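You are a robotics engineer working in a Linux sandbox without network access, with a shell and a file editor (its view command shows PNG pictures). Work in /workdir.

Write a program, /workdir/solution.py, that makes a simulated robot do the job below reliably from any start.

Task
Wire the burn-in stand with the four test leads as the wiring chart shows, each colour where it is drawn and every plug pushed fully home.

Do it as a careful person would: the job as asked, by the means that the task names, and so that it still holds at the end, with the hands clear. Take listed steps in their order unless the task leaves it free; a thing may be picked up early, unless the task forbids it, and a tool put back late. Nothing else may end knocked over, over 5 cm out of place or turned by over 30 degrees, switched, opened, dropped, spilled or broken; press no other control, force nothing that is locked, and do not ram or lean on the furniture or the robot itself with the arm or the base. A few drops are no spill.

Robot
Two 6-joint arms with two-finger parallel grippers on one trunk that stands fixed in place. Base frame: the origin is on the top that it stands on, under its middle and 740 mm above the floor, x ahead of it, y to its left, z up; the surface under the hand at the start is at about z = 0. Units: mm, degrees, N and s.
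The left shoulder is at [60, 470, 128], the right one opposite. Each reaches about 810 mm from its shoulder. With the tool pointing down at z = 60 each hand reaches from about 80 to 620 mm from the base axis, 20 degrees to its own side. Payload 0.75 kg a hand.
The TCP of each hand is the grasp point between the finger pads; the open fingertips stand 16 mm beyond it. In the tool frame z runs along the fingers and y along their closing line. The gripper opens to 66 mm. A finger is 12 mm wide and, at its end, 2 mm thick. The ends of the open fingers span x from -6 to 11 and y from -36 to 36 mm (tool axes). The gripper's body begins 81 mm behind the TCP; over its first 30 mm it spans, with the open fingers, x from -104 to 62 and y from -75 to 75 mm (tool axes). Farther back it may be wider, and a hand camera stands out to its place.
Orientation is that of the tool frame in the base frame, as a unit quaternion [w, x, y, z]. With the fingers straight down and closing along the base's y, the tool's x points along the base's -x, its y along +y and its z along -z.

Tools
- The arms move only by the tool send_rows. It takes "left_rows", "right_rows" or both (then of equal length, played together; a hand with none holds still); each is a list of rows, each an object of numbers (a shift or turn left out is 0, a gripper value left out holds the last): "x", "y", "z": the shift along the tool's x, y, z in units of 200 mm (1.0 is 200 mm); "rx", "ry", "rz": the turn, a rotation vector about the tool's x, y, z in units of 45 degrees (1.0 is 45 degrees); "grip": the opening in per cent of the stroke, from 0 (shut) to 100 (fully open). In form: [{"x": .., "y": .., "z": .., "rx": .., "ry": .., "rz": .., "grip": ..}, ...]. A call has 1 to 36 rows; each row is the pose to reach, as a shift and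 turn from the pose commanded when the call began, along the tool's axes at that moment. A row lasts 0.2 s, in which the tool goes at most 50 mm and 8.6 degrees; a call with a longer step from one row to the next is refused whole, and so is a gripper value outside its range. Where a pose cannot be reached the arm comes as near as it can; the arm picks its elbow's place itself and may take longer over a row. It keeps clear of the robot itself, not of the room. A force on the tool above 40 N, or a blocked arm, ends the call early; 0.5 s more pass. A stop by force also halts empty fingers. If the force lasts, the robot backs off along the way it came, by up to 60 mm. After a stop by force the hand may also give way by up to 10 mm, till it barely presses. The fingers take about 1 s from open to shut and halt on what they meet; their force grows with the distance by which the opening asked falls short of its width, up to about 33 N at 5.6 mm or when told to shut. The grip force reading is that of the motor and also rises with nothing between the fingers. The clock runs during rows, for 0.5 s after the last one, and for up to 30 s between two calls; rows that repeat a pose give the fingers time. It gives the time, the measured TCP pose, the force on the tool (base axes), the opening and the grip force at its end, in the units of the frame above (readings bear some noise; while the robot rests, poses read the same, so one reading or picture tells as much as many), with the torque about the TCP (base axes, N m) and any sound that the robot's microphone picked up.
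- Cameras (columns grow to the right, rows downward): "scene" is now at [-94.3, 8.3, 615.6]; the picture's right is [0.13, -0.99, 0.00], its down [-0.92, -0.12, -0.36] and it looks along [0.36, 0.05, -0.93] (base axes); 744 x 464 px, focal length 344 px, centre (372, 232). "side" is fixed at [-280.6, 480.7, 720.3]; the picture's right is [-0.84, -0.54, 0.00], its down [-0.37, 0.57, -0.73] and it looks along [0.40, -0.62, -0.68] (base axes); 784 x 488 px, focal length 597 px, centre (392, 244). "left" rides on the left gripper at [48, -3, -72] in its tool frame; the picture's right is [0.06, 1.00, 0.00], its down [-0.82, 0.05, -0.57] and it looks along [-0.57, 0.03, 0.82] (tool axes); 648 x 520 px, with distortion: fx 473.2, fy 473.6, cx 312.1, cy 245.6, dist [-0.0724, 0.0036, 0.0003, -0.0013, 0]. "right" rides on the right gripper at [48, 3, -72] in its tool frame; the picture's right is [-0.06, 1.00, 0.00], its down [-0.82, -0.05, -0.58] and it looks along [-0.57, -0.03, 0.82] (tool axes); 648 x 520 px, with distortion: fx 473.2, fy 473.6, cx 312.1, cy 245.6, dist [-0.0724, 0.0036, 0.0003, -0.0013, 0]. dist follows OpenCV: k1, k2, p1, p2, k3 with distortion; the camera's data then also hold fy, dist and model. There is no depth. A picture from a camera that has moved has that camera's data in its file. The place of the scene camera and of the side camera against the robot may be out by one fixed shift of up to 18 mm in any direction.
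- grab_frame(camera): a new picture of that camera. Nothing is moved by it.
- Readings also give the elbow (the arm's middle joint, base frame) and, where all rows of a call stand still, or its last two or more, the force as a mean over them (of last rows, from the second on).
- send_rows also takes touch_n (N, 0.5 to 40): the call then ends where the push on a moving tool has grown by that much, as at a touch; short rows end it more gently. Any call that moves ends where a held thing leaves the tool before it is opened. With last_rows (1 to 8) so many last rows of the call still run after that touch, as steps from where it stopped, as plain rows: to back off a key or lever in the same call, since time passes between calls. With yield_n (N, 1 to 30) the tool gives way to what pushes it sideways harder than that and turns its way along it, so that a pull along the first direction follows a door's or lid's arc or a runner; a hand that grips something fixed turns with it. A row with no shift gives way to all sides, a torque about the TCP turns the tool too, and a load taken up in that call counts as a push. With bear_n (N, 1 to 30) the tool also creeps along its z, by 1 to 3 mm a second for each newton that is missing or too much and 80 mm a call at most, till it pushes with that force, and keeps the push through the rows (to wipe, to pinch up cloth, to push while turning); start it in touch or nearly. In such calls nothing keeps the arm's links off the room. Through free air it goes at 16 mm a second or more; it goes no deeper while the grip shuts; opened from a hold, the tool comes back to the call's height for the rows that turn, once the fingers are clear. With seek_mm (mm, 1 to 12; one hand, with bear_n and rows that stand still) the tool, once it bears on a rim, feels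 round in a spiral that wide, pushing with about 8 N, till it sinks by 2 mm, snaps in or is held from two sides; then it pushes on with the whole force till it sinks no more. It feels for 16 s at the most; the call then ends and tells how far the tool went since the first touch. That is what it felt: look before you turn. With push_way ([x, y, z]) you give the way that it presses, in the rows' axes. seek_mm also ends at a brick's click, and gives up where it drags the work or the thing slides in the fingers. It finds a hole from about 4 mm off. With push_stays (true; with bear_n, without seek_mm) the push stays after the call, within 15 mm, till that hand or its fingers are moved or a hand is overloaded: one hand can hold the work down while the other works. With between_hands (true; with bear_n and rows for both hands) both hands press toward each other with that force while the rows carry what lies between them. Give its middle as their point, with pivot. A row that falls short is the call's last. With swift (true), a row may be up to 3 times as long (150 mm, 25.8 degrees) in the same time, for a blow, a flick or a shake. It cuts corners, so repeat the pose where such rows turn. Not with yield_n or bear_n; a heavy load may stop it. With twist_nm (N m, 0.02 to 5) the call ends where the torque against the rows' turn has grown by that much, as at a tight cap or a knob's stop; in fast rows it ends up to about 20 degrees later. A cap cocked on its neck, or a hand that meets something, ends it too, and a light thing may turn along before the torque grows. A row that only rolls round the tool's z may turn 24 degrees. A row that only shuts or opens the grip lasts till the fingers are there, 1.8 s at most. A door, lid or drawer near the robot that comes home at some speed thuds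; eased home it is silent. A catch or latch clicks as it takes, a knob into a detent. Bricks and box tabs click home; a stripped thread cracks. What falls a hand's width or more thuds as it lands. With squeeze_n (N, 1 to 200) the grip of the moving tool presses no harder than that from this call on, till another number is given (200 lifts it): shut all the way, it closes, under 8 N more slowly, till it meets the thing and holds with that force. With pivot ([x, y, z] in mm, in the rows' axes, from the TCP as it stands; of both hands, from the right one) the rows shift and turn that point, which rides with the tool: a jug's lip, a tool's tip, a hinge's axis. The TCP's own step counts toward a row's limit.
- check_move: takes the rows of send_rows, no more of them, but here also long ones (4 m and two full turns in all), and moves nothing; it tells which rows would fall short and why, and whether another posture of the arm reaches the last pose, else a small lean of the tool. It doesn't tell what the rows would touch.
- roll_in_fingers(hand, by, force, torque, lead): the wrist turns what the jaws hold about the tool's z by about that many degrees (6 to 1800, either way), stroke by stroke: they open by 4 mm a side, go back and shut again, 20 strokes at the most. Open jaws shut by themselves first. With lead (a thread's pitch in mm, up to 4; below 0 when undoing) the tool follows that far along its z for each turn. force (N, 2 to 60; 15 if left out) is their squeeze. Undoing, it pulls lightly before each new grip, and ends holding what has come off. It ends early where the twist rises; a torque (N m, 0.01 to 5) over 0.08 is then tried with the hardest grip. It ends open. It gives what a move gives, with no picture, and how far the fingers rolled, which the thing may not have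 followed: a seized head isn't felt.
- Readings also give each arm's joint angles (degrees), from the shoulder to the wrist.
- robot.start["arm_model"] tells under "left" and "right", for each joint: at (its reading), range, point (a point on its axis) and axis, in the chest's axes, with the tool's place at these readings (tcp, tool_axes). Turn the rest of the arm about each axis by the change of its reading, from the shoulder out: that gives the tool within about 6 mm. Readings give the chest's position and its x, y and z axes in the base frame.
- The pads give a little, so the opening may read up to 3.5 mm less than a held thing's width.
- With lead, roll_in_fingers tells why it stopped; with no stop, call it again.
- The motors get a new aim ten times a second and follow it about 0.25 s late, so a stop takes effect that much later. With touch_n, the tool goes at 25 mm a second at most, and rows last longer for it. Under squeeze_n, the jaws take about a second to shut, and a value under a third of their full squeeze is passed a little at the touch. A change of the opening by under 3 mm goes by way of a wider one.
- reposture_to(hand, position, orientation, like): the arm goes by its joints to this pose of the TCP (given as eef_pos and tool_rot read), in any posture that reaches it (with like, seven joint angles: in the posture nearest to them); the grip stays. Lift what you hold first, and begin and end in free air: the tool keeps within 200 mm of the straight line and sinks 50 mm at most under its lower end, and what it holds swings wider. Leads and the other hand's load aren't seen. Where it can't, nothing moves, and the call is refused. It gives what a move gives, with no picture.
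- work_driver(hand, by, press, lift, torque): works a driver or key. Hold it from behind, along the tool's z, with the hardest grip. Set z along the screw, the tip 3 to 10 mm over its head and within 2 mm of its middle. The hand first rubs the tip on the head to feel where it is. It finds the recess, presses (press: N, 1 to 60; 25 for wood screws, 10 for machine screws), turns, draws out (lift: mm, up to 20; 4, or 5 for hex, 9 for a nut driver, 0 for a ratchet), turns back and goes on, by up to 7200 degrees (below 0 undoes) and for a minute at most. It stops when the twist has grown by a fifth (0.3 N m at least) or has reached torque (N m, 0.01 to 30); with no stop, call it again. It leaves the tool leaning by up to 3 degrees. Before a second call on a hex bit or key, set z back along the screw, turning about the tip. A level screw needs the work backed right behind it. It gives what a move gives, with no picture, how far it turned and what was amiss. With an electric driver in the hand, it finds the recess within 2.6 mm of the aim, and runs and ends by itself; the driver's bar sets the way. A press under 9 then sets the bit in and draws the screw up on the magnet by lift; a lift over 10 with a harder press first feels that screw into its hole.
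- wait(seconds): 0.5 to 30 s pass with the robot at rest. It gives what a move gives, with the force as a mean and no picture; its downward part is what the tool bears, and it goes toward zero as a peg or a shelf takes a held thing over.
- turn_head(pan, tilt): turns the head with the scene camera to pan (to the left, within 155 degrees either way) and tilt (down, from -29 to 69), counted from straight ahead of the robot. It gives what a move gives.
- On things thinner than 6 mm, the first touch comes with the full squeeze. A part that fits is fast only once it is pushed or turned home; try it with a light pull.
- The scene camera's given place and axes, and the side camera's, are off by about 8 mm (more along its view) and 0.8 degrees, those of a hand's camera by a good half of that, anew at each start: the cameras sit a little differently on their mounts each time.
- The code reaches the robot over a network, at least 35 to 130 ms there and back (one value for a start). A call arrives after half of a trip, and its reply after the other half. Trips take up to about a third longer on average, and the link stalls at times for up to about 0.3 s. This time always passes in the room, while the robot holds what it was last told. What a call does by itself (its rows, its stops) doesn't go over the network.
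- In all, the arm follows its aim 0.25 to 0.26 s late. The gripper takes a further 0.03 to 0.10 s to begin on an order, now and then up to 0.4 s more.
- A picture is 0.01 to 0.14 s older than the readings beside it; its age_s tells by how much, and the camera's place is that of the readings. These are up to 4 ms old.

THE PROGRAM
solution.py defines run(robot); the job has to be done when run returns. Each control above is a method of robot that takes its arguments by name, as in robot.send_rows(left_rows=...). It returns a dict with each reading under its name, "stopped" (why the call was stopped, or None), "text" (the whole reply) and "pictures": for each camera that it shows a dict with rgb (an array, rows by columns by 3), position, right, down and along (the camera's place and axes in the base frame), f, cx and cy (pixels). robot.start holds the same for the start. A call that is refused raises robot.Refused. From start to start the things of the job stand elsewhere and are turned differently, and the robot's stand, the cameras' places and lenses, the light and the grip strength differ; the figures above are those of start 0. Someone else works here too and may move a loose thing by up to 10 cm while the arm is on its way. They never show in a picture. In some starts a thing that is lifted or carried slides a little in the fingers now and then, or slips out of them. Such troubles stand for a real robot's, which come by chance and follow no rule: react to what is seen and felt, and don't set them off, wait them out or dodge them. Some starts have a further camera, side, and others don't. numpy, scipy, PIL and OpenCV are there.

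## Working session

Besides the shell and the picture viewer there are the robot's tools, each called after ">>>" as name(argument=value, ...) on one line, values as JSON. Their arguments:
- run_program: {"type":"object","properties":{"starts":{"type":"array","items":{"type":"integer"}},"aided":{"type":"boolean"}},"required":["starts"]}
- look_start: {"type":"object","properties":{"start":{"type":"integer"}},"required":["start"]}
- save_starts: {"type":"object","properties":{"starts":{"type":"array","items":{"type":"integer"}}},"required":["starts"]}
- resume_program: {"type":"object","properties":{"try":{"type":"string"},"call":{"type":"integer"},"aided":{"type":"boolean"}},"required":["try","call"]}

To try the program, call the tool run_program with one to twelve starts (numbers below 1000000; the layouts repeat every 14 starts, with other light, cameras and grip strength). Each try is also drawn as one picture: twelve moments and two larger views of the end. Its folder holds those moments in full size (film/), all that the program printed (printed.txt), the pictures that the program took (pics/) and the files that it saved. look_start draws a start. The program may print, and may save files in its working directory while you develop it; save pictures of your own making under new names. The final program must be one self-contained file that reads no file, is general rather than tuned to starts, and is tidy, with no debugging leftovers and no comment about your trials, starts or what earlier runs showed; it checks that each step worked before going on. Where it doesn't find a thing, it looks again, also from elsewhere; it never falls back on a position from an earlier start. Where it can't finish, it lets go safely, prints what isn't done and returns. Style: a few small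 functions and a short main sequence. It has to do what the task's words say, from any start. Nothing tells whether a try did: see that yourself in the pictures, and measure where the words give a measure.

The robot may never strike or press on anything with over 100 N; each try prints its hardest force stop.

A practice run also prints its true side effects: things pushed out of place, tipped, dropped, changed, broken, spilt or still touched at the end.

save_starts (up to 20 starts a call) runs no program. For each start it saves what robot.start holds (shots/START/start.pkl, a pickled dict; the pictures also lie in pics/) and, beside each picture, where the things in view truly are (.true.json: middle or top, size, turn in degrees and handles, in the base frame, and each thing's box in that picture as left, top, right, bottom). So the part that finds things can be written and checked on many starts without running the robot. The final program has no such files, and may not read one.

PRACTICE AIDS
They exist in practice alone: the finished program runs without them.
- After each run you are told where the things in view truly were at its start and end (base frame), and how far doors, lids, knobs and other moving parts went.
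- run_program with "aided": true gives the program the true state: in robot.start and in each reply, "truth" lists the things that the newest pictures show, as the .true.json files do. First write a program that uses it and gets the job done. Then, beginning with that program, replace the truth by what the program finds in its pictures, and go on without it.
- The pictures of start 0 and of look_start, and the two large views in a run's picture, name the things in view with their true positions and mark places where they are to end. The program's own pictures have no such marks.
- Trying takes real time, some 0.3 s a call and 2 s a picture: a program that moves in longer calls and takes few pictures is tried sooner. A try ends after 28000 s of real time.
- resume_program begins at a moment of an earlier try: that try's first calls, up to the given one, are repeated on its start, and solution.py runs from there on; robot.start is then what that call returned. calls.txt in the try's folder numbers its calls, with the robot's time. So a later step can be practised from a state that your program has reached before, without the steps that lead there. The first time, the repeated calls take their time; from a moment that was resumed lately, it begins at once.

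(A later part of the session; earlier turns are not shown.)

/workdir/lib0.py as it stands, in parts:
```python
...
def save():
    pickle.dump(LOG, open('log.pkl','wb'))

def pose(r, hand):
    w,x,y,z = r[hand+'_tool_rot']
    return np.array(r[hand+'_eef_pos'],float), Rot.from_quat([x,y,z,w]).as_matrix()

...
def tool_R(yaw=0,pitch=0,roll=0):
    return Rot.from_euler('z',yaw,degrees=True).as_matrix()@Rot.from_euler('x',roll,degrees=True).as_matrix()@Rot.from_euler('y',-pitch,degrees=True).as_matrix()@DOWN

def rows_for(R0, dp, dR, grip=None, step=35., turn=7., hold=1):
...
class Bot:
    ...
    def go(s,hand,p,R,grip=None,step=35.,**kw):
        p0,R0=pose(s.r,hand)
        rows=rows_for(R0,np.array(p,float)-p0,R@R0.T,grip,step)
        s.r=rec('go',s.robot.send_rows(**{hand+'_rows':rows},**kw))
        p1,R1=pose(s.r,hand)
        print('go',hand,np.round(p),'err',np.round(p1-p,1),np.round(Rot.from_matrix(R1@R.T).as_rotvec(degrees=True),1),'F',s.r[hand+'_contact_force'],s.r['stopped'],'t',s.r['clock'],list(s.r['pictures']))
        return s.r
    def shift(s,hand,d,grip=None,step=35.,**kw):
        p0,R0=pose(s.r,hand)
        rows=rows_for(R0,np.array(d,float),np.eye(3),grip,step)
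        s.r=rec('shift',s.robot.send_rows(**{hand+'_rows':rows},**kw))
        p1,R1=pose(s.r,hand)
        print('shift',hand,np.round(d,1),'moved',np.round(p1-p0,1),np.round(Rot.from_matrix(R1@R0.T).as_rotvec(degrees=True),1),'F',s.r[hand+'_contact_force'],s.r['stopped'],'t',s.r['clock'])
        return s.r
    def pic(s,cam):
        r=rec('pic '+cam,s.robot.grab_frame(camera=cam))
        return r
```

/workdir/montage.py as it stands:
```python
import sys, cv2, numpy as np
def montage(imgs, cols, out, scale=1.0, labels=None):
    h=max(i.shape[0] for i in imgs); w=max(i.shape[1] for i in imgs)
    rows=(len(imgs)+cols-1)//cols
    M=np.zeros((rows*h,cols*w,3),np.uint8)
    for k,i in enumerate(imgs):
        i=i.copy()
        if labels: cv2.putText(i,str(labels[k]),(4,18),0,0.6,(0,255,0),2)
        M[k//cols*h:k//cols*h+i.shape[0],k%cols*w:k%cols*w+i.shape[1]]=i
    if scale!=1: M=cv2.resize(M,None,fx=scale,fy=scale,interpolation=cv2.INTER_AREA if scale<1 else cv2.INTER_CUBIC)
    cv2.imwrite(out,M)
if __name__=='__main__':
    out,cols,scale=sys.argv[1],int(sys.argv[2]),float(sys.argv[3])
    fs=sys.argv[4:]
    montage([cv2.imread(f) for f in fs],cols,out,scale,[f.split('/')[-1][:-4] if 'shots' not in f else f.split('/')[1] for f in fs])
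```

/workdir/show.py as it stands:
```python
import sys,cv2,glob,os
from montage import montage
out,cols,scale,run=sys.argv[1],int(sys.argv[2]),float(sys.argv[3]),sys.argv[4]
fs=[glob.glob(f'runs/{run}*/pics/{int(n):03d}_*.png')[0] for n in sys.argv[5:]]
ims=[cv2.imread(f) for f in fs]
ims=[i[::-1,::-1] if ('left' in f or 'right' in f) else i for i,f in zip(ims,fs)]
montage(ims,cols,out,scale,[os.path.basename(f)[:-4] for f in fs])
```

>>> run_program(starts=[0], aided=true)

```text
start 0: the program ran to its end; ended at 14 s after 16 calls; force stops 0; side effects: burn black plug is still touched; picture: runs/003_start0/film.png
truly, at the start (base frame, mm): black test lead middle [-8.0, 187.0, 3.0]; black plug middle [118.0, 217.0, 7.0], turned -92.0 degrees; black plug middle [116.0, 147.0, 7.0], turned -92.0 degrees; red test lead middle [109.0, -100.0, 3.0]; red plug middle [190.0, 2.0, 7.0], turned -54.0 degrees; red plug middle [232.0, -55.0, 7.0], turned -54.0 degrees; blue test lead middle [70.0, -202.0, 3.0]; blue plug middle [188.0, -141.0, 7.0], turned -77.0 degrees; blue plug middle [196.0, -208.0, 7.0], turned -81.0 degrees; yellow test lead middle [99.0, -275.0, 4.0]; yellow plug middle [223.0, -260.0, 7.0], turned -98.0 degrees; yellow plug middle [221.0, -328.0, 7.0], turned -102.0 degrees; wiring chart middle [531.0, -139.0, 133.0], turned -93.0 degrees
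truly, at the end (base frame, mm): black test lead middle [82.0, 148.0, 10.0]; black plug middle [118.0, 217.0, 7.0], turned -92.0 degrees; black plug middle [251.0, 153.0, 33.0], turned -99.0 degrees; red test lead middle [109.0, -100.0, 3.0]; red plug middle [190.0, 2.0, 7.0], turned -54.0 degrees; red plug middle [232.0, -55.0, 7.0], turned -54.0 degrees; blue test lead middle [70.0, -202.0, 3.0]; blue plug middle [188.0, -141.0, 7.0], turned -77.0 degrees; blue plug middle [196.0, -208.0, 7.0], turned -81.0 degrees; yellow test lead middle [99.0, -275.0, 4.0]; yellow plug middle [223.0, -260.0, 7.0], turned -98.0 degrees; yellow plug middle [221.0, -328.0, 7.0], turned -102.0 degrees; wiring chart middle [531.0, -139.0, 133.0], turned -93.0 degrees
 asked; the commanded pose now lies on the row's line, as far along as the tool got
shift left [0 0 3] moved [-0.3  1.1  0. ] [ 0.3 -0.   0. ] F [0.0, -1.0, -0.5] None t 8.0
shift left [0 0 0] moved [-0.1  0.4  0. ] [0. 0. 0.] F [0.6, -1.8, 0.4] None t 9.4
clock: 9.4
left_eef_pos: [105.1, 141.9, 17.3]
left_tool_rot: [0.002, 0.016, 1.0, 0.004]
left_contact_force: [0.6, -1.8, 0.4]
left_mean force: [0.21, -1.25, -0.23]
left_torque: [-0.09, -0.02, -0.02]
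left_gripper_width: 11.9
left_grip_force: 32.8
left_joint angles: [82.3, 9.3, 0.0, 121.9, -0.3, 49.3, 80.6]
left_elbow: [74.1, 363.9, 415.0]
right_eef_pos: [318.5, -311.3, 277.7]
right_tool_rot: [-0.004, -0.001, 1.0, -0.003]
right_contact_force: [0.1, 0.1, -0.4]
right_mean force: [0.29, 0.18, 0.28]
right_torque: [-0.03, 0.02, 0.0]
right_gripper_width: 65.9
right_grip_force: 0.0
right_joint angles: [31.6, -9.6, 0.0, 91.2, 0.0, 99.0, 31.4]
right_elbow: [67.0, -465.0, 434.1]
left joints allow a turn about the tool's z of: [250.0, -90.0]
chest position: [-0.0, -0.0, 127.9]
chest axes: [[1.0, 0.0, 0.0], [0.0, 1.0, 0.0], [0.0, 0.0, 1.0]]
head pan, tilt: [7.2, 68.8]
[{'name': 'black plug', 'centre': [118.0, 217.0, 7.0], 'size': [13.0, 13.0, 58.0], 'yaw': -92.0, 'tilt': 90, 'foot_top_z': [0.0, 13.0]}, {'name': 'black plug', 'centre': [115.0, 147.0, 7.0], 'size': [13.0, 13.0, 58.0], 'yaw': -98.0, 'tilt': 90, 'foot_top_z': [0.0, 14.0]}]
shift left [ 0  0 40] moved [-0.4  3.4 36.4] [0.8 0.2 0. ] F [0.1, -0.8, -2.3] None t 10.7
[{'name': 'black plug', 'centre': [118.0, 217.0, 7.0], 'size': [13.0, 13.0, 58.0], 'yaw': -92.0, 'tilt': 90, 'foot_top_z': [0.0, 13.0]}, {'name': 'black plug', 'centre': [115.0, 150.0, 43.0], 'size': [13.0, 13.0, 58.0], 'yaw': -98.0, 'tilt': 89, 'foot_top_z': [36.0, 50.0]}]
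go left [220 148  44] err [ 0.1 -4.3  7.5] [-0.7 -0.1  0.1] F [-1.5, 2.7, 0.3] None t 12.4 []
[{'name': 'black plug', 'centre': [118.0, 217.0, 7.0], 'size': [13.0, 13.0, 58.0], 'yaw': -92.0, 'tilt': 90, 'foot_top_z': [0.0, 13.0]}, {'name': 'black plug', 'centre': [229.0, 148.0, 41.0], 'size': [13.0, 13.0, 58.0], 'yaw': -98.0, 'tilt': 89, 'foot_top_z': [34.0, 48.0]}]
go left [245 148  44] err [-2.6  1.2 -1. ] [-0.1  0.5 -0.4] F [-1.2, 2.0, 0.4] None t 13.5 []
[{'name': 'black plug', 'centre': [118.0, 217.0, 7.0], 'size': [13.0, 13.0, 58.0], 'yaw': -92.0, 'tilt': 90, 'foot_top_z': [0.0, 13.0]}, {'name': 'black plug', 'centre': [251.0, 153.0, 33.0], 'size': [13.0, 13.0, 58.0], 'yaw': -99.0, 'tilt': 89, 'foot_top_z': [25.0, 40.0]}]
```

```bash
cd /workdir; head -36 runs/003*/printed.txt | grep -v right_; ls runs/003*/pics | grep png | tr '\n' ' '; python3 show.py v/a.png 3 1 003 $(ls runs/003*/pics | grep png | grep -v ^000 | cut -c1-3 | head -6)
```

```text
go left [200 150 200] err [ 0.1  0.  -2.6] [ 0.5  0.2 -0.1] F [2.4, -4.0, 0.0] None t 1.8 []
go left [105 139  40] err [ 0.9 -3.5  7.4] [-1.2 -0.4  0.2] F [0.8, 0.6, 1.4] None t 3.8 []
go left [105 139  40] err [ 0.7 -0.2  0.1] [-0.3 -0.3  0.2] F [0.5, -0.5, 1.4] None t 4.8 []
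shift left [  0   0 -35] moved [ -0.2   1.6 -22.8] [0.5 0.1 0. ] F [-0.3, 2.1, -0.3] stopped in row 7 (left hand): the force on the tool changed by as much as was asked; the commanded pose now lies on the row's line, as far along as the tool got t 6.9
clock: 6.9
left_eef_pos: [105.5, 140.4, 17.3]
left_tool_rot: [0.002, 0.016, 1.0, 0.001]
left_contact_force: [-0.3, 2.1, -0.3]
left_torque: [-0.05, -0.01, 0.01]
left_gripper_width: 32.9
left_grip_force: 0.0
left_joint angles: [82.3, 9.3, 0.0, 121.9, -0.3, 48.9, 80.6]
left_elbow: [74.2, 364.0, 413.8]
left joints allow a turn about the tool's z of: [250.0, -90.0]
chest position: [-0.0, -0.0, 127.9]
chest axes: [[1.0, 0.0, 0.0], [0.0, 1.0, 0.0], [0.0, 0.0, 1.0]]
head pan, tilt: [7.2, 68.8]
stopped in row 7 (left hand): the force on the tool changed by as much as was asked; the commanded pose now lies on the row's line, as far along as the tool got
shift left [0 0 3] moved [-0.3  1.1  0. ] [ 0.3 -0.   0. ] F [0.0, -1.0, -0.5] None t 8.0
shift left [0 0 0] moved [-0.1  0.4  0. ] [0. 0. 0.] F [0.6, -1.8, 0.4] None t 9.4
clock: 9.4
left_eef_pos: [105.1, 141.9, 17.3]
left_tool_rot: [0.002, 0.016, 1.0, 0.004]
left_contact_force: [0.6, -1.8, 0.4]
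left_mean force: [0.21, -1.25, -0.23]
left_torque: [-0.09, -0.02, -0.02]
left_gripper_width: 11.9
left_grip_force: 32.8
000_left.png 000_right.png 000_scene.png 000_side.png 004_left.png 007_left.png 010_left.png 012_left.png 015_left.png 017_left.png 018_side.png 
```

View /workdir/v/a.png

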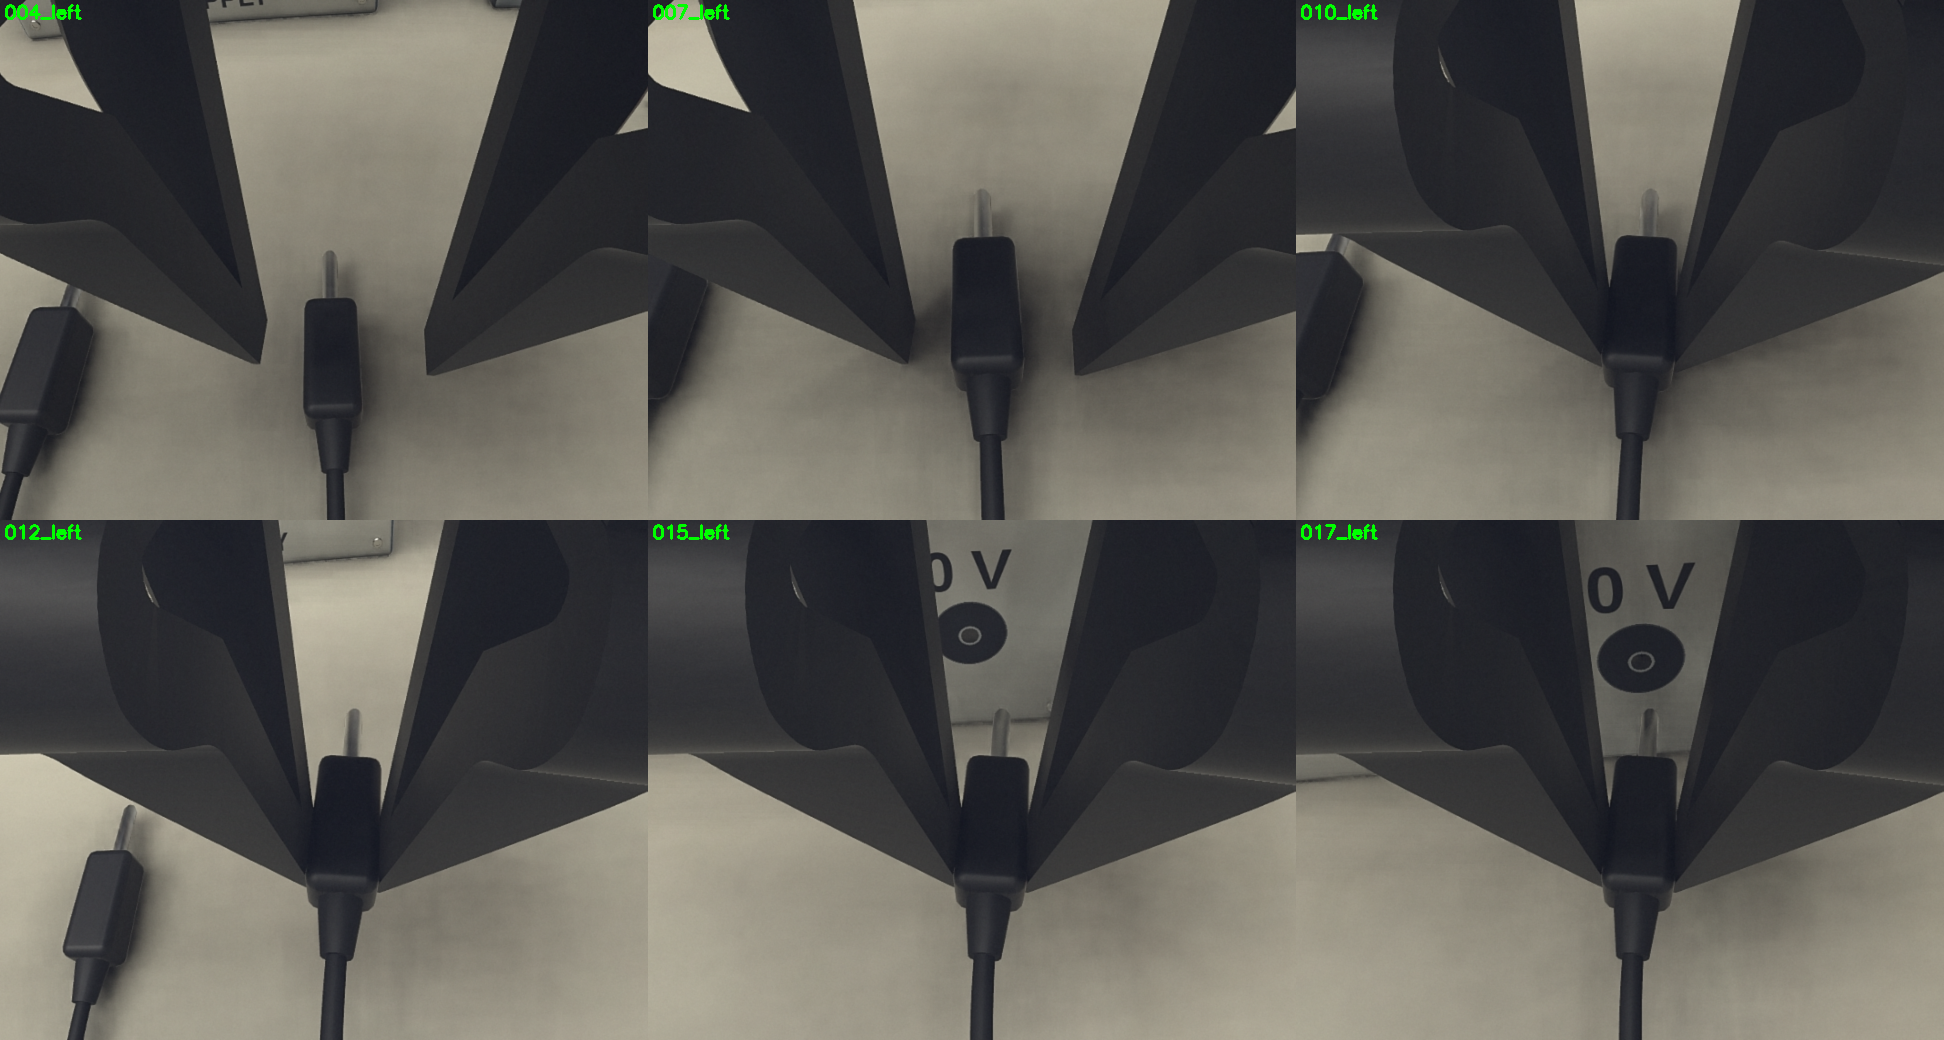

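```bash
cd /workdir; cat runs/003*/calls.txt | tail -4; cat lib0.py > solution.py; cat >> solution.py <<'EOF'
def brief(r,h='left'):
    print({k[len(h)+1:]:v for k,v in r.items() if k.startswith(h) and ('pos' in k or 'force' in k or 'width' in k)}, r['stopped'], r['clock'])
    print([l for l in r['text'].split('\n') if not l.startswith(('left','right','chest','head','clock'))])
def tr(b,h='left'):
    r=b.pic(h); print('   truth',[(t['centre'],t['yaw'],t['tilt']) for t in r['truth'] if t['name']=='black plug'])
def run(robot):
    b=Bot(robot)
    b.go('left',[248,152,43],tool_R(8,0))
    tr(b)
    b.go('left',[250,152,43],tool_R(8,0))
    tr(b)
    b.r=robot.send_rows(left_rows=[{}]*10,bear_n=15,seek_mm=5,push_way=[-1,0,0]); brief(b.r)
    tr(b)
    b.r=robot.send_rows(left_rows=[{}]*10,bear_n=22,push_way=[-1,0,0]); brief(b.r)
    tr(b)
    b.shift('left',[-3,0,0])
    b.shift('left',[0,0,0],grip=40)
    tr(b)
    b.shift('left',[0,0,40])
    tr(b)
    save()
EOF
```

```text
13 12.5 s grab_frame
14 13.5 s send_rows
15 13.6 s grab_frame
16 13.7 s grab_frame
```

>>> resume_program(try="003_start0", call=14, aided=true)

```text
start 0: the program ran to its end; ended at 32 s after 13 calls; force stops 1, the hardest at 40 N; side effects: none; picture: runs/004_start0/film.png
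truly, at the start (base frame, mm): black test lead middle [-8.0, 187.0, 3.0]; black plug middle [118.0, 217.0, 7.0], turned -92.0 degrees; black plug middle [116.0, 147.0, 7.0], turned -92.0 degrees; red test lead middle [109.0, -100.0, 3.0]; red plug middle [190.0, 2.0, 7.0], turned -54.0 degrees; red plug middle [232.0, -55.0, 7.0], turned -54.0 degrees; blue test lead middle [70.0, -202.0, 3.0]; blue plug middle [188.0, -141.0, 7.0], turned -77.0 degrees; blue plug middle [196.0, -208.0, 7.0], turned -81.0 degrees; yellow test lead middle [99.0, -275.0, 4.0]; yellow plug middle [223.0, -260.0, 7.0], turned -98.0 degrees; yellow plug middle [221.0, -328.0, 7.0], turned -102.0 degrees; wiring chart middle [531.0, -139.0, 133.0], turned -93.0 degrees
truly, at the end (base frame, mm): black test lead middle [94.0, 123.0, 3.0]; black plug middle [121.0, 221.0, 7.0], turned -74.0 degrees; black plug middle [261.0, 151.0, 7.0], turned -77.0 degrees; red test lead middle [109.0, -100.0, 3.0]; red plug middle [190.0, 2.0, 7.0], turned -54.0 degrees; red plug middle [232.0, -55.0, 7.0], turned -54.0 degrees; blue test lead middle [70.0, -202.0, 3.0]; blue plug middle [188.0, -141.0, 7.0], turned -77.0 degrees; blue plug middle [196.0, -208.0, 7.0], turned -81.0 degrees; yellow test lead middle [99.0, -275.0, 4.0]; yellow plug middle [223.0, -260.0, 7.0], turned -98.0 degrees; yellow plug middle [221.0, -328.0, 7.0], turned -102.0 degrees; wiring chart middle [531.0, -139.0, 133.0], turned -93.0 degrees
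go left [248 152  43] err [-0.4 -1.4 -0.2] [-0.1 -0.1 -0.2] F [-1.6, 1.7, 0.8] None t 14.7 []
   truth [([118.0, 217.0, 7.0], -91.0, 90), ([256.0, 155.0, 32.0], -88.0, 89)]
go left [250 152  43] err [ 0.1  0.6 -0.3] [ 0.1 -0.2  0.1] F [-1.7, 2.7, -0.5] None t 15.8 []
   truth [([119.0, 218.0, 7.0], -88.0, 90), ([258.0, 157.0, 32.0], -88.0, 89)]
{'eef_pos': [253.5, 143.6, 39.9], 'contact_force': [-6.1, -2.8, 3.1], 'mean force': [-9.28, 1.71, 0.13], 'gripper_width': 11.9, 'grip_force': 32.8} None 25.3
['the left tool went since the first touch: [0.3, -8.8, -2.4]']
   truth [([121.0, 221.0, 7.0], -75.0, 90), ([261.0, 148.0, 29.0], -89.0, 88)]
{'eef_pos': [254.2, 143.0, 35.4], 'contact_force': [-24.0, 6.5, 4.6], 'mean force': [-18.84, 4.55, 4.86], 'gripper_width': 11.9, 'grip_force': 33.0} None 28.0
[]
   truth [([121.0, 221.0, 7.0], -75.0, 90), ([262.0, 147.0, 25.0], -90.0, 87)]
shift left [-3  0  0] moved [ 0.  -0.1  0. ] [ 0.  -0.   0.1] F [-20.2, 2.2, 3.8] None t 29.1
shift left [0 0 0] moved [ 4.8 -1.3  0.3] [-0.8 -0.6  0.7] F [-18.0, -3.9, -0.1] None t 30.3
   truth [([121.0, 221.0, 7.0], -74.0, 90), ([261.0, 151.0, 7.0], -77.0, 90)]
shift left [ 0  0 40] moved [-2.3  6.1 14.9] [ 2.9  1.9 -0.5] F [-1.4, 1.4, 0.0] stopped in row 3 (left hand): the force on the tool passed its limit at 40 N (the readings are from after the stop); the commanded pose is now the measured one t 31.7
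   truth [([121.0, 221.0, 7.0], -74.0, 90), ([261.0, 151.0, 7.0], -77.0, 90)]
```

```bash
cd /workdir; python3 show.py v/a.png 3 1 004 $(ls runs/004*/pics | grep png | grep -v ^000 | cut -c1-3 | tail -6)
```

```text
(no output)
```

View /workdir/v/a.png

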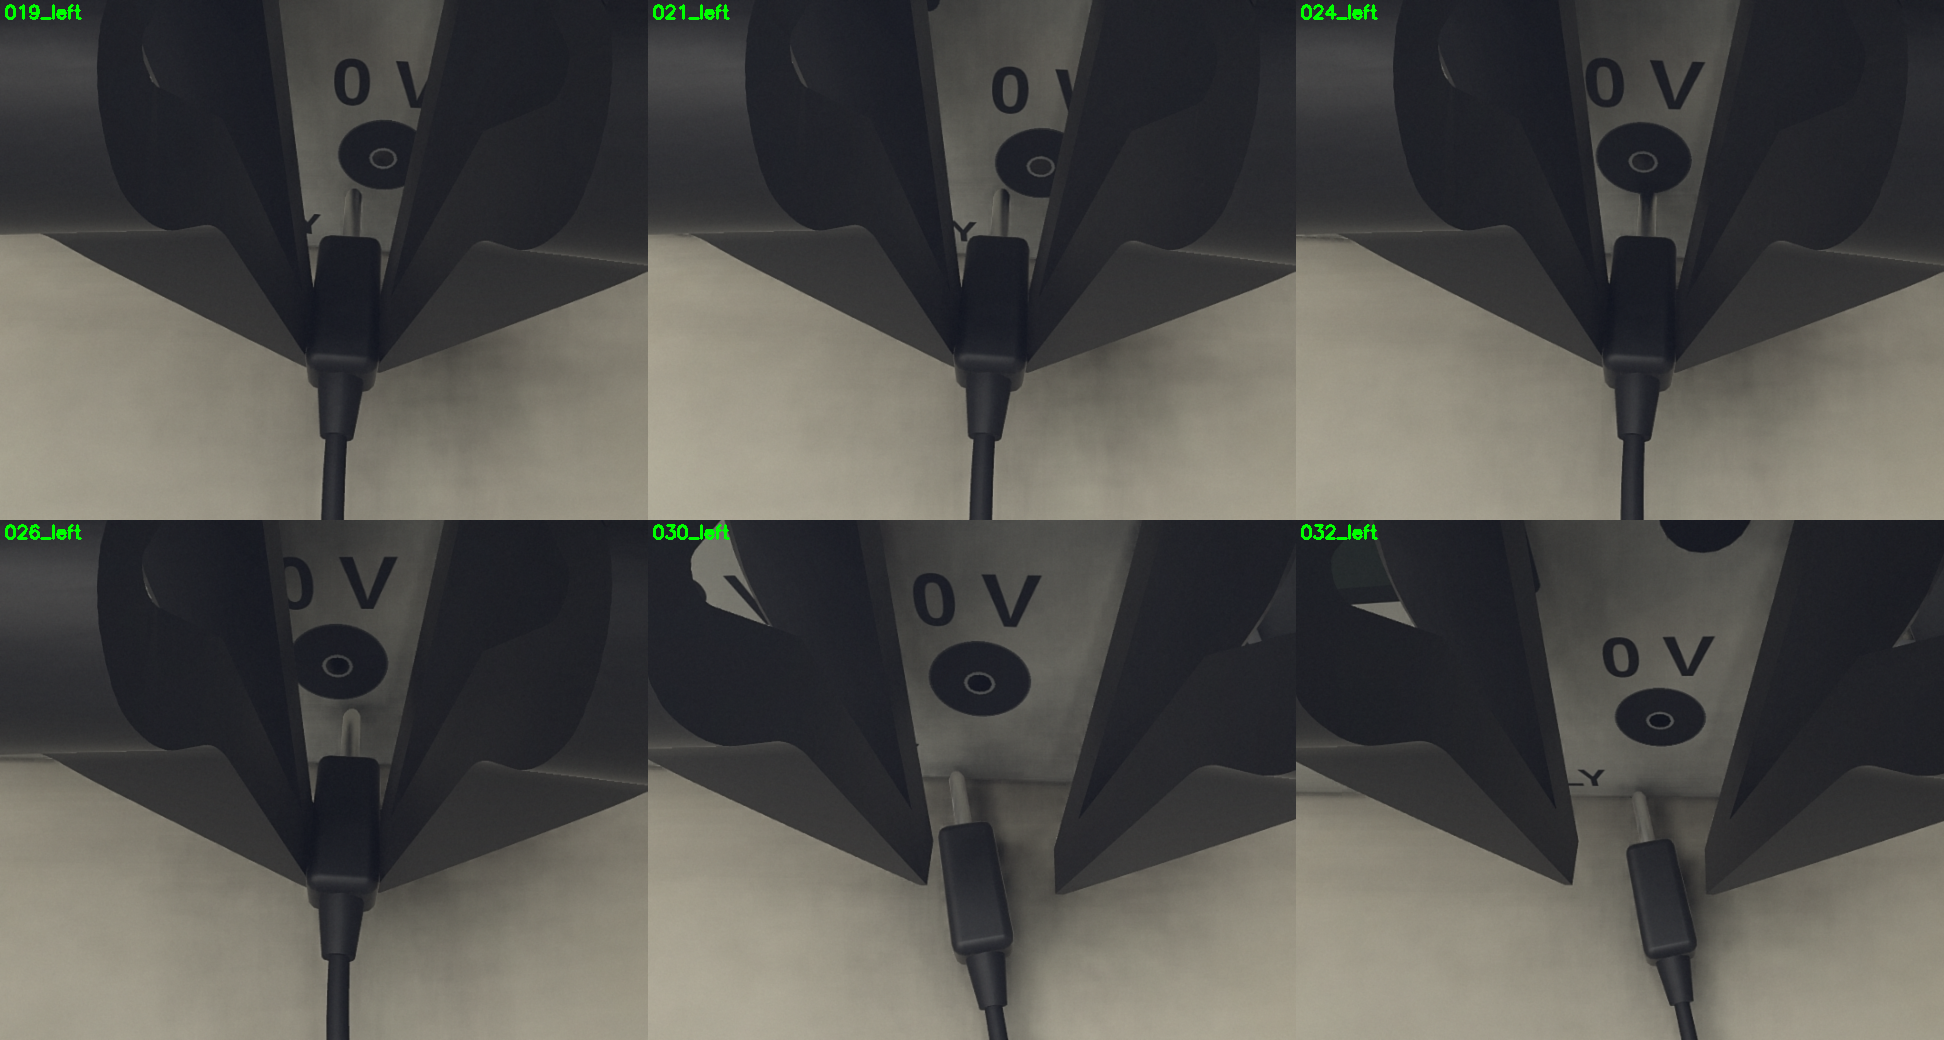

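```bash
cd /workdir; cat > kin.py <<'EOF'
class Kin:
    J=[0,1,3,4,5,6]
    def __init__(s,start,hand):
        m=start['arm_model'][hand]
        s.at=np.array(m['at'])[s.J]; s.pt=np.array(m['point'])[s.J]+start['chest position']
        a=np.array(m['axis'])[s.J]; s.ax=a/np.linalg.norm(a,axis=1)[:,None]
        s.tcp=np.array(m['tcp'])+start['chest position']
        u,_,vt=np.linalg.svd(np.array(m['tool_axes']).T); s.R=u@vt
    def fk(s,q):
        R=np.eye(3);t=np.zeros(3);A=[];Pp=[]
        for a,p,d in zip(s.ax,s.pt,np.radians(q-s.at)):
            A.append(R@a);Pp.append(R@p+t)
            r=Rot.from_rotvec(a*d).as_matrix()
            t=t+R@(p-r@p);R=R@r
        p=R@s.tcp+t
        Jm=np.array([np.r_[np.radians(np.cross(a,p-c)),a] for a,c in zip(A,Pp)]).T
        return p,R@s.R,Jm
    def ik(s,p,R,q):
        q=np.array(q,float)
        for _ in range(30):
            p1,R1,Jm=s.fk(q)
            e=np.r_[p-p1,Rot.from_matrix(R@R1.T).as_rotvec(degrees=True)]
            if np.abs(e).max()<1e-4: break
            d=np.linalg.solve(Jm,e); q+=d/max(1,np.abs(d).max()/15)
        return q
EOF
cat lib0.py kin.py > solution.py; cat >> solution.py <<'EOF'
def run(robot):
    b=Bot(robot); rng=np.random.default_rng(1); D=[]
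    for hand,sg in (('left',1),('right',-1)):
        k=Kin(robot.start,hand)
        b.go(hand,[200,300*sg,200],tool_R(0,20))
        for y in (280,0):
            pc,Rc=np.array([210.,y*sg,110]),tool_R(0,20)
            x,yy,z,w=Rot.from_matrix(Rc).as_quat()
            b.r=robot.reposture_to(hand=hand,position=pc.tolist(),orientation=[w,x,yy,z])
            print(b.r['stopped'],b.r[hand+'_eef_pos'],b.r['clock'])
            q0=k.ik(pc,Rc,np.array(b.r[hand+'_joint angles'])[k.J])
            for i in range(30):
                q=q0+rng.uniform(-1,1,6)*(1.5 if i%2 else 2.5)
                p,R,_=k.fk(q)
                rows=rows_for(Rc,p-pc,R@Rc.T,step=10,turn=2,hold=1)
                b.r=robot.send_rows(**{hand+'_rows':rows}); pc,Rc=p,R
                pm,Rm=pose(b.r,hand)
                qm=k.ik(pm,Rm,q)
                D.append((hand,y,q,qm,np.array(b.r[hand+'_joint angles'])[k.J],b.r[hand+'_contact_force'],b.r[hand+'_torque']))
        b.go(hand,[250,300*sg,250],tool_R(0,20))
    pickle.dump(D,open('D.pkl','wb'))
EOF
```

```text
(no output)
```

>>> run_program(starts=[0,1], aided=true)

```text
start 0: the program ran to its end; ended at 177 s after 128 calls; force stops 0; side effects: none; picture: runs/005_start0/film.png
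truly, at the start (base frame, mm): black test lead middle [-8.0, 187.0, 3.0]; black plug middle [118.0, 217.0, 7.0], turned -92.0 degrees; black plug middle [116.0, 147.0, 7.0], turned -92.0 degrees; red test lead middle [109.0, -100.0, 3.0]; red plug middle [190.0, 2.0, 7.0], turned -54.0 degrees; red plug middle [232.0, -55.0, 7.0], turned -54.0 degrees; blue test lead middle [70.0, -202.0, 3.0]; blue plug middle [188.0, -141.0, 7.0], turned -77.0 degrees; blue plug middle [196.0, -208.0, 7.0], turned -81.0 degrees; yellow test lead middle [99.0, -275.0, 4.0]; yellow plug middle [223.0, -260.0, 7.0], turned -98.0 degrees; yellow plug middle [221.0, -328.0, 7.0], turned -102.0 degrees; wiring chart middle [531.0, -139.0, 133.0], turned -93.0 degrees
truly, at the end (base frame, mm): black test lead middle [-8.0, 187.0, 3.0]; black plug middle [118.0, 217.0, 7.0], turned -92.0 degrees; black plug middle [116.0, 147.0, 7.0], turned -92.0 degrees; red test lead middle [109.0, -100.0, 3.0]; red plug middle [190.0, 2.0, 7.0], turned -54.0 degrees; red plug middle [232.0, -55.0, 7.0], turned -54.0 degrees; blue test lead middle [70.0, -202.0, 3.0]; blue plug middle [188.0, -141.0, 7.0], turned -77.0 degrees; blue plug middle [196.0, -208.0, 7.0], turned -81.0 degrees; yellow test lead middle [99.0, -275.0, 4.0]; yellow plug middle [223.0, -260.0, 7.0], turned -98.0 degrees; yellow plug middle [221.0, -328.0, 7.0], turned -102.0 degrees; wiring chart middle [531.0, -139.0, 133.0], turned -93.0 degrees
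go left [200 300 200] err [-1.6  0.3  1.8] [-0.5  0.1  0. ] F [1.8, -2.5, 0.2] None t 2.6 []
None [208.5, 280.6, 109.6] 3.8
None [209.8, 3.8, 103.2] 44.0
go left [250 300 250] err [1.2 0.1 4.8] [-1.1 -0.6 -0.2] F [1.1, -1.8, -0.4] None t 89.0 []
go right [ 200 -300  200] err [ 1.4 -1.8  0.5] [-0.2  0.1  0.1] F [0.4, 2.6, 1.7] None t 90.8 []
None [209.2, -280.9, 110.1] 92.0
None [209.2, -4.1, 102.1] 132.0
go right [ 250 -300  250] err [5.  2.5 0.9] [ 1.5 -0.1  0.3] F [1.0, 2.0, -0.1] None t 176.6 []

start 1: the program crashed; ended at 40 s after 33 calls; force stops 0; side effects: none; picture: runs/005_start1/film.png
truly, at the start (base frame, mm): black test lead middle [17.0, 273.0, 3.0]; black plug middle [146.0, 295.0, 7.0], turned -96.0 degrees; black plug middle [139.0, 226.0, 7.0], turned -96.0 degrees; red test lead middle [97.0, 183.0, 3.0]; red plug middle [229.0, 180.0, 7.0], turned -110.0 degrees; red plug middle [205.0, 114.0, 7.0], turned -110.0 degrees; blue test lead middle [71.0, -121.0, 3.0]; blue plug middle [185.0, -59.0, 7.0], turned -77.0 degrees; blue plug middle [201.0, -127.0, 7.0], turned -77.0 degrees; yellow test lead middle [84.0, -279.0, 3.0]; yellow plug middle [188.0, -201.0, 7.0], turned -69.0 degrees; yellow plug middle [213.0, -266.0, 7.0], turned -69.0 degrees; wiring chart middle [514.0, -23.0, 133.0], turned -88.0 degrees
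truly, at the end (base frame, mm): black test lead middle [17.0, 273.0, 3.0]; black plug middle [146.0, 295.0, 7.0], turned -96.0 degrees; black plug middle [139.0, 226.0, 7.0], turned -96.0 degrees; red test lead middle [97.0, 183.0, 3.0]; red plug middle [229.0, 180.0, 7.0], turned -110.0 degrees; red plug middle [205.0, 114.0, 7.0], turned -110.0 degrees; blue test lead middle [71.0, -121.0, 3.0]; blue plug middle [185.0, -59.0, 7.0], turned -77.0 degrees; blue plug middle [201.0, -127.0, 7.0], turned -77.0 degrees; yellow test lead middle [84.0, -279.0, 3.0]; yellow plug middle [188.0, -201.0, 7.0], turned -69.0 degrees; yellow plug middle [213.0, -266.0, 7.0], turned -69.0 degrees; wiring chart middle [514.0, -23.0, 133.0], turned -88.0 degrees
go left [200 300 200] err [ 0.3 -1.1  0. ] [0.2 0.1 0. ] F [1.2, -1.3, 1.4] None t 1.8 []
None [208.8, 280.5, 110.2] 3.0
Traceback (most recent call last):
  File "solution.py", line 84, in run
    b.r=robot.reposture_to(hand=hand,position=pc.tolist(),orientation=[w,x,yy,z])
        ~~~~~~~~~~~~~~~~~~^^^^^^^^^^^^^^^^^^^^^^^^^^^^^^^^^^^^^^^^^^^^^^^^^^^^^^^
Refused: it found no way there; nothing moved
```

```bash
cd /workdir; cat > plot.py <<'EOF'
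import numpy as np, cv2
def scatter(panels, cols, out, w=320, h=240):
    ims=[]
    for title,series in panels:
        im=np.full((h,w,3),255,np.uint8)
        X=np.concatenate([s[0] for s in series]);Y=np.concatenate([s[1] for s in series])
        x0,x1,y0,y1=X.min(),X.max()+1e-9,Y.min(),Y.max()+1e-9
        f=lambda x,y:(int(10+(x-x0)/(x1-x0)*(w-20)),int(h-10-(y-y0)/(y1-y0)*(h-45)))
        cv2.line(im,f(x0,0),f(x1,0),(200,200,200));cv2.line(im,f(0,y0),f(0,y1),(200,200,200))
        for (x,y),c in zip(series,[(255,0,0),(0,0,255),(0,160,0),(0,0,0),(200,0,200),(0,150,200)]*5):
            for a,b in zip(x,y): cv2.circle(im,f(a,b),2,c,-1)
        cv2.putText(im,title,(2,12),0,0.4,(0,0,0));cv2.putText(im,f'x {x0:.2f}..{x1:.2f} y {y0:.2f}..{y1:.2f}',(2,26),0,0.4,(0,0,0))
        cv2.rectangle(im,(0,0),(w-1,h-1),(0,0,0)); ims.append(im)
    from montage import montage
    montage(ims,cols,out)
EOF
python3 -c "
import pickle,numpy as np
from plot import scatter
np.set_printoptions(precision=2,suppress=True,linewidth=150)
D=pickle.load(open('runs/005_start0/D.pkl','rb'))
pan=[]
for h in ('left','right'):
  for y in (280,0):
    d=[x for x in D if x[0]==h and x[1]==y]
    q=np.array([x[2] for x in d]);qm=np.array([x[3] for x in d]);qr=np.array([x[4] for x in d])
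    print(h,y,q.mean(0),(qm-qr).mean(0),(qm-qr).std(0))
    for j in range(6): pan.append((f'{h} {y} j{j}',[(q[1:,j]-qm[:-1,j],q[1:,j]-qm[1:,j])]))
scatter(pan,6,'v/a.png',300,220)
"
```

```text
left 280 [ 66.82 -23.18 138.88 -21.74  58.09  77.49] [ 0.   -0.   -0.   -0.02  0.02  0.02] [0.07 0.05 0.05 0.07 0.06 0.11]
left 0 [ 79.93  26.03  77.41 -20.31  73.1   85.24] [-0.   -0.01 -0.   -0.01  0.    0.02] [0.03 0.04 0.05 0.06 0.07 0.06]
right 280 [ 66.6  -23.11 138.8  -21.55  58.41  77.12] [-0.01  0.   -0.02  0.    0.02 -0.03] [0.05 0.04 0.04 0.05 0.05 0.08]
right 0 [ 80.09  26.25  78.16 -20.5   73.58  85.52] [-0.01 -0.01 -0.01 -0.03  0.02  0.02] [0.04 0.04 0.07 0.05 0.08 0.07]
```

View /workdir/v/a.png

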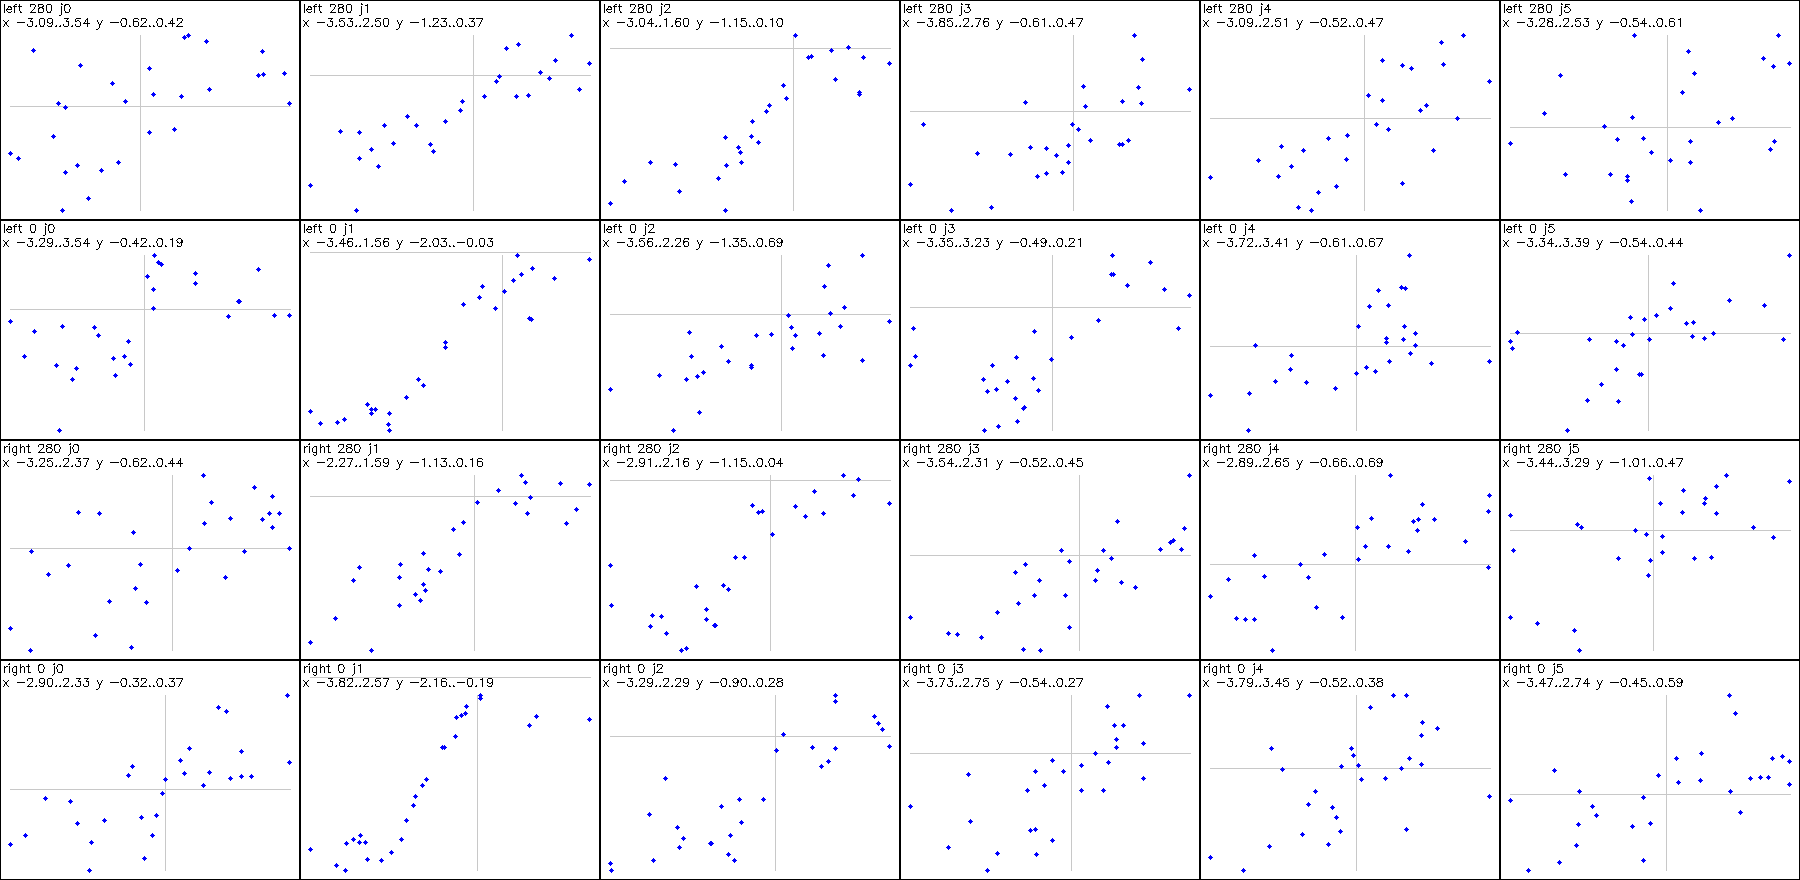

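```bash
cd /workdir; python3 -c "
import pickle,numpy as np
exec(open('lib0.py').read()); exec(open('kin.py').read())
np.set_printoptions(precision=2,suppress=True,linewidth=170,formatter={'float':lambda x:'%6.2f'%x})
D=pickle.load(open('runs/005_start0/D.pkl','rb'))
st=pickle.load(open('shots/0/start.pkl','rb'))
k=Kin(st,'left')
d=[x for x in D if x[0]=='left' and x[1]==280]
for a,b in zip(d[:-1],d[1:]):
    print(b[2]-a[3],b[2]-b[3], k.fk(b[3])[0]-k.fk(b[2])[0])
"
```

```text
[  1.03  -2.52   0.92  -3.54   1.97   0.46] [  0.41  -1.23   0.01  -0.08   0.47  -0.09] [  1.29  -0.27  -4.90]
[ -1.43   0.49  -1.12   1.10  -2.12  -0.69] [  0.24  -0.05  -0.63  -0.21  -0.24   0.61] [ -1.35   4.57  -3.79]
[  0.20  -2.21   1.10  -0.63   1.55   2.53] [  0.22  -0.67  -0.33  -0.38   0.43   0.42] [ -0.84   0.76  -4.66]
[  3.42   1.17  -0.87  -0.84  -1.22   1.33] [  0.19  -0.18  -0.74  -0.40  -0.18   0.06] [ -2.03   4.89  -4.96]
[ -2.07  -2.45  -0.58   1.55   1.86  -1.04] [ -0.18  -0.75  -0.67   0.14   0.00  -0.08] [ -1.76   3.27  -6.33]
[ -2.53   0.54  -1.24  -2.88   0.37   0.43] [  0.33  -0.01  -0.93  -0.61   0.33   0.50] [ -2.56   4.00  -5.38]
[  2.91  -0.87   0.30   1.61  -0.34  -0.51] [  0.19  -0.69  -0.05   0.05  -0.10  -0.07] [  0.44   1.35  -2.99]
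[ -1.85   1.63  -0.15   1.46  -1.67   0.68] [ -0.62  -0.03  -0.26   0.47  -0.16  -0.54] [ -1.52   0.65  -1.03]
[  0.22  -2.88  -0.11   0.12   2.51  -2.14] [ -0.16  -0.51  -0.36  -0.12   0.21  -0.31] [ -1.54   0.80  -3.88]
[ -0.36  -1.72  -0.69  -0.10   0.76  -1.31] [  0.03  -0.62  -0.62  -0.31  -0.37   0.01] [ -2.57   4.34  -6.01]
[  0.30   2.26  -0.44  -0.02  -3.09   1.04] [  0.07  -0.13  -0.45  -0.08  -0.33   0.04] [ -1.32   3.64  -2.94]
[  2.90  -0.93  -0.92  -3.85   1.58   2.19] [  0.33  -0.63  -0.71  -0.45   0.31   0.40] [ -1.51   3.42  -6.53]
[ -0.67   0.92  -0.67   1.16   0.24  -2.56] [  0.13  -0.18  -0.52  -0.20  -0.04   0.09] [ -1.30   3.15  -3.50]
[  0.81  -3.53   0.63  -1.12  -1.47   0.04] [ -0.14  -1.00  -0.01   0.05  -0.27  -0.22] [ -0.61   0.95  -4.08]
[ -1.22   0.22  -1.95   0.25  -0.36   0.46] [ -0.55  -0.19  -0.82   0.15  -0.23  -0.23] [ -3.31   3.60  -5.06]
[ -3.09   1.44  -1.11   2.76   1.25  -0.34] [ -0.28   0.03  -0.83   0.13   0.07  -0.16] [ -2.45   3.31  -3.99]
[  2.79  -0.24   0.70  -1.47  -0.57  -0.73] [  0.18  -0.24  -0.22  -0.26  -0.39   0.07] [ -0.91   2.87  -2.37]
[  1.56  -1.92  -2.37  -1.92  -1.73   2.30] [  0.38  -0.46  -0.81  -0.59  -0.32   0.61] [ -1.96   5.90  -7.14]
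[ -1.50  -0.29   0.03   1.30   1.38  -0.84] [ -0.35  -0.31   0.10  -0.18  -0.18  -0.32] [ -1.62  -0.86  -1.00]
[ -0.52   2.50   1.60  -0.62  -0.93  -0.85] [ -0.34   0.12  -0.11  -0.23  -0.42  -0.34] [ -2.22   0.95  -0.33]
[ -1.94  -2.47  -1.89  -0.12  -0.72   0.55] [  0.01  -0.51  -1.01  -0.21  -0.11   0.35] [ -2.94   5.42  -7.75]
[  3.54   1.75   1.09   1.64   0.93   2.21] [  0.01   0.14  -0.31   0.32   0.28  -0.09] [  0.48   0.87  -0.68]
[ -1.78  -1.23  -3.04  -1.01  -1.06  -3.28] [ -0.39  -0.45  -1.10  -0.22  -0.52  -0.10] [ -4.67   6.30  -8.11]
[ -0.93   0.97  -0.86   1.16   0.47  -0.75] [ -0.38   0.29  -0.81   0.06  -0.06  -0.48] [ -2.91   3.35  -2.91]
[  0.98  -1.43  -0.40  -0.24  -1.32   1.97] [  0.06  -0.37  -0.40  -0.38  -0.50   0.45] [ -2.02   3.77  -4.22]
[ -2.90  -0.62  -1.13   0.29   0.08   2.12] [ -0.31  -0.42  -1.15   0.03   0.13  -0.14] [ -3.52   4.55  -7.79]
[  1.63   0.70   0.26  -2.25   0.37  -1.19] [  0.10   0.25  -0.06  -0.26   0.10  -0.31] [ -0.41  -0.02   0.46]
[ -1.77   2.11   1.17  -0.39   1.12  -2.22] [ -0.01   0.37  -0.06  -0.27   0.05   0.34] [ -0.79  -0.23   0.88]
[  1.13  -2.06  -2.80   0.41   0.76   0.29] [  0.42  -0.82  -0.94  -0.18   0.30   0.23] [ -1.04   4.92  -8.37]
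```

```bash
cd /workdir; cat > exp.py <<'EOF'
def brief(r,h='left'):
    print('   ',{k[len(h)+1:]:v for k,v in r.items() if k.startswith(h) and ('pos' in k or 'force' in k or 'width' in k)}, r['stopped'], r['clock'],[l for l in r['text'].split('\n') if not l.startswith(('left','right','chest','head','clock','stopped'))])
def tr(b,h='left'):
    r=b.pic(h); T=[t for t in r['truth'] if t['name']=='black plug']
    p,_=pose(b.r,h)
    t=min(T,key=lambda t:np.linalg.norm(t['centre']-p)); print('   truth',t['centre'],t['yaw'],t['tilt'],t['foot_top_z'])
    return np.array(t['centre']),t['yaw']+90
EOF
cat lib0.py exp.py > solution.py; cat >> solution.py <<'EOF'
def run(robot):
    b=Bot(robot)
    b.go('left',[200,150,200],tool_R())
    b.go('left',[98,139,40],tool_R(3,22),grip=40)
    b.go('left',[98,139,40],tool_R(3,22),grip=40)
    tr(b)
    b.shift('left',[0,0,-35],touch_n=4,step=5)
    tr(b)
    b.shift('left',[0,0,3])
    b.shift('left',[0,0,0],grip=0)
    tr(b)
    b.shift('left',[0,0,40])
    tr(b)
    b.go('left',[225,145,46],tool_R(8,22))
    for i in range(4):
        c,yaw=tr(b)
        b.shift('left',np.array([256,149,36])-c)
    tr(b)
    save()
EOF
```

```text
(no output)
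```

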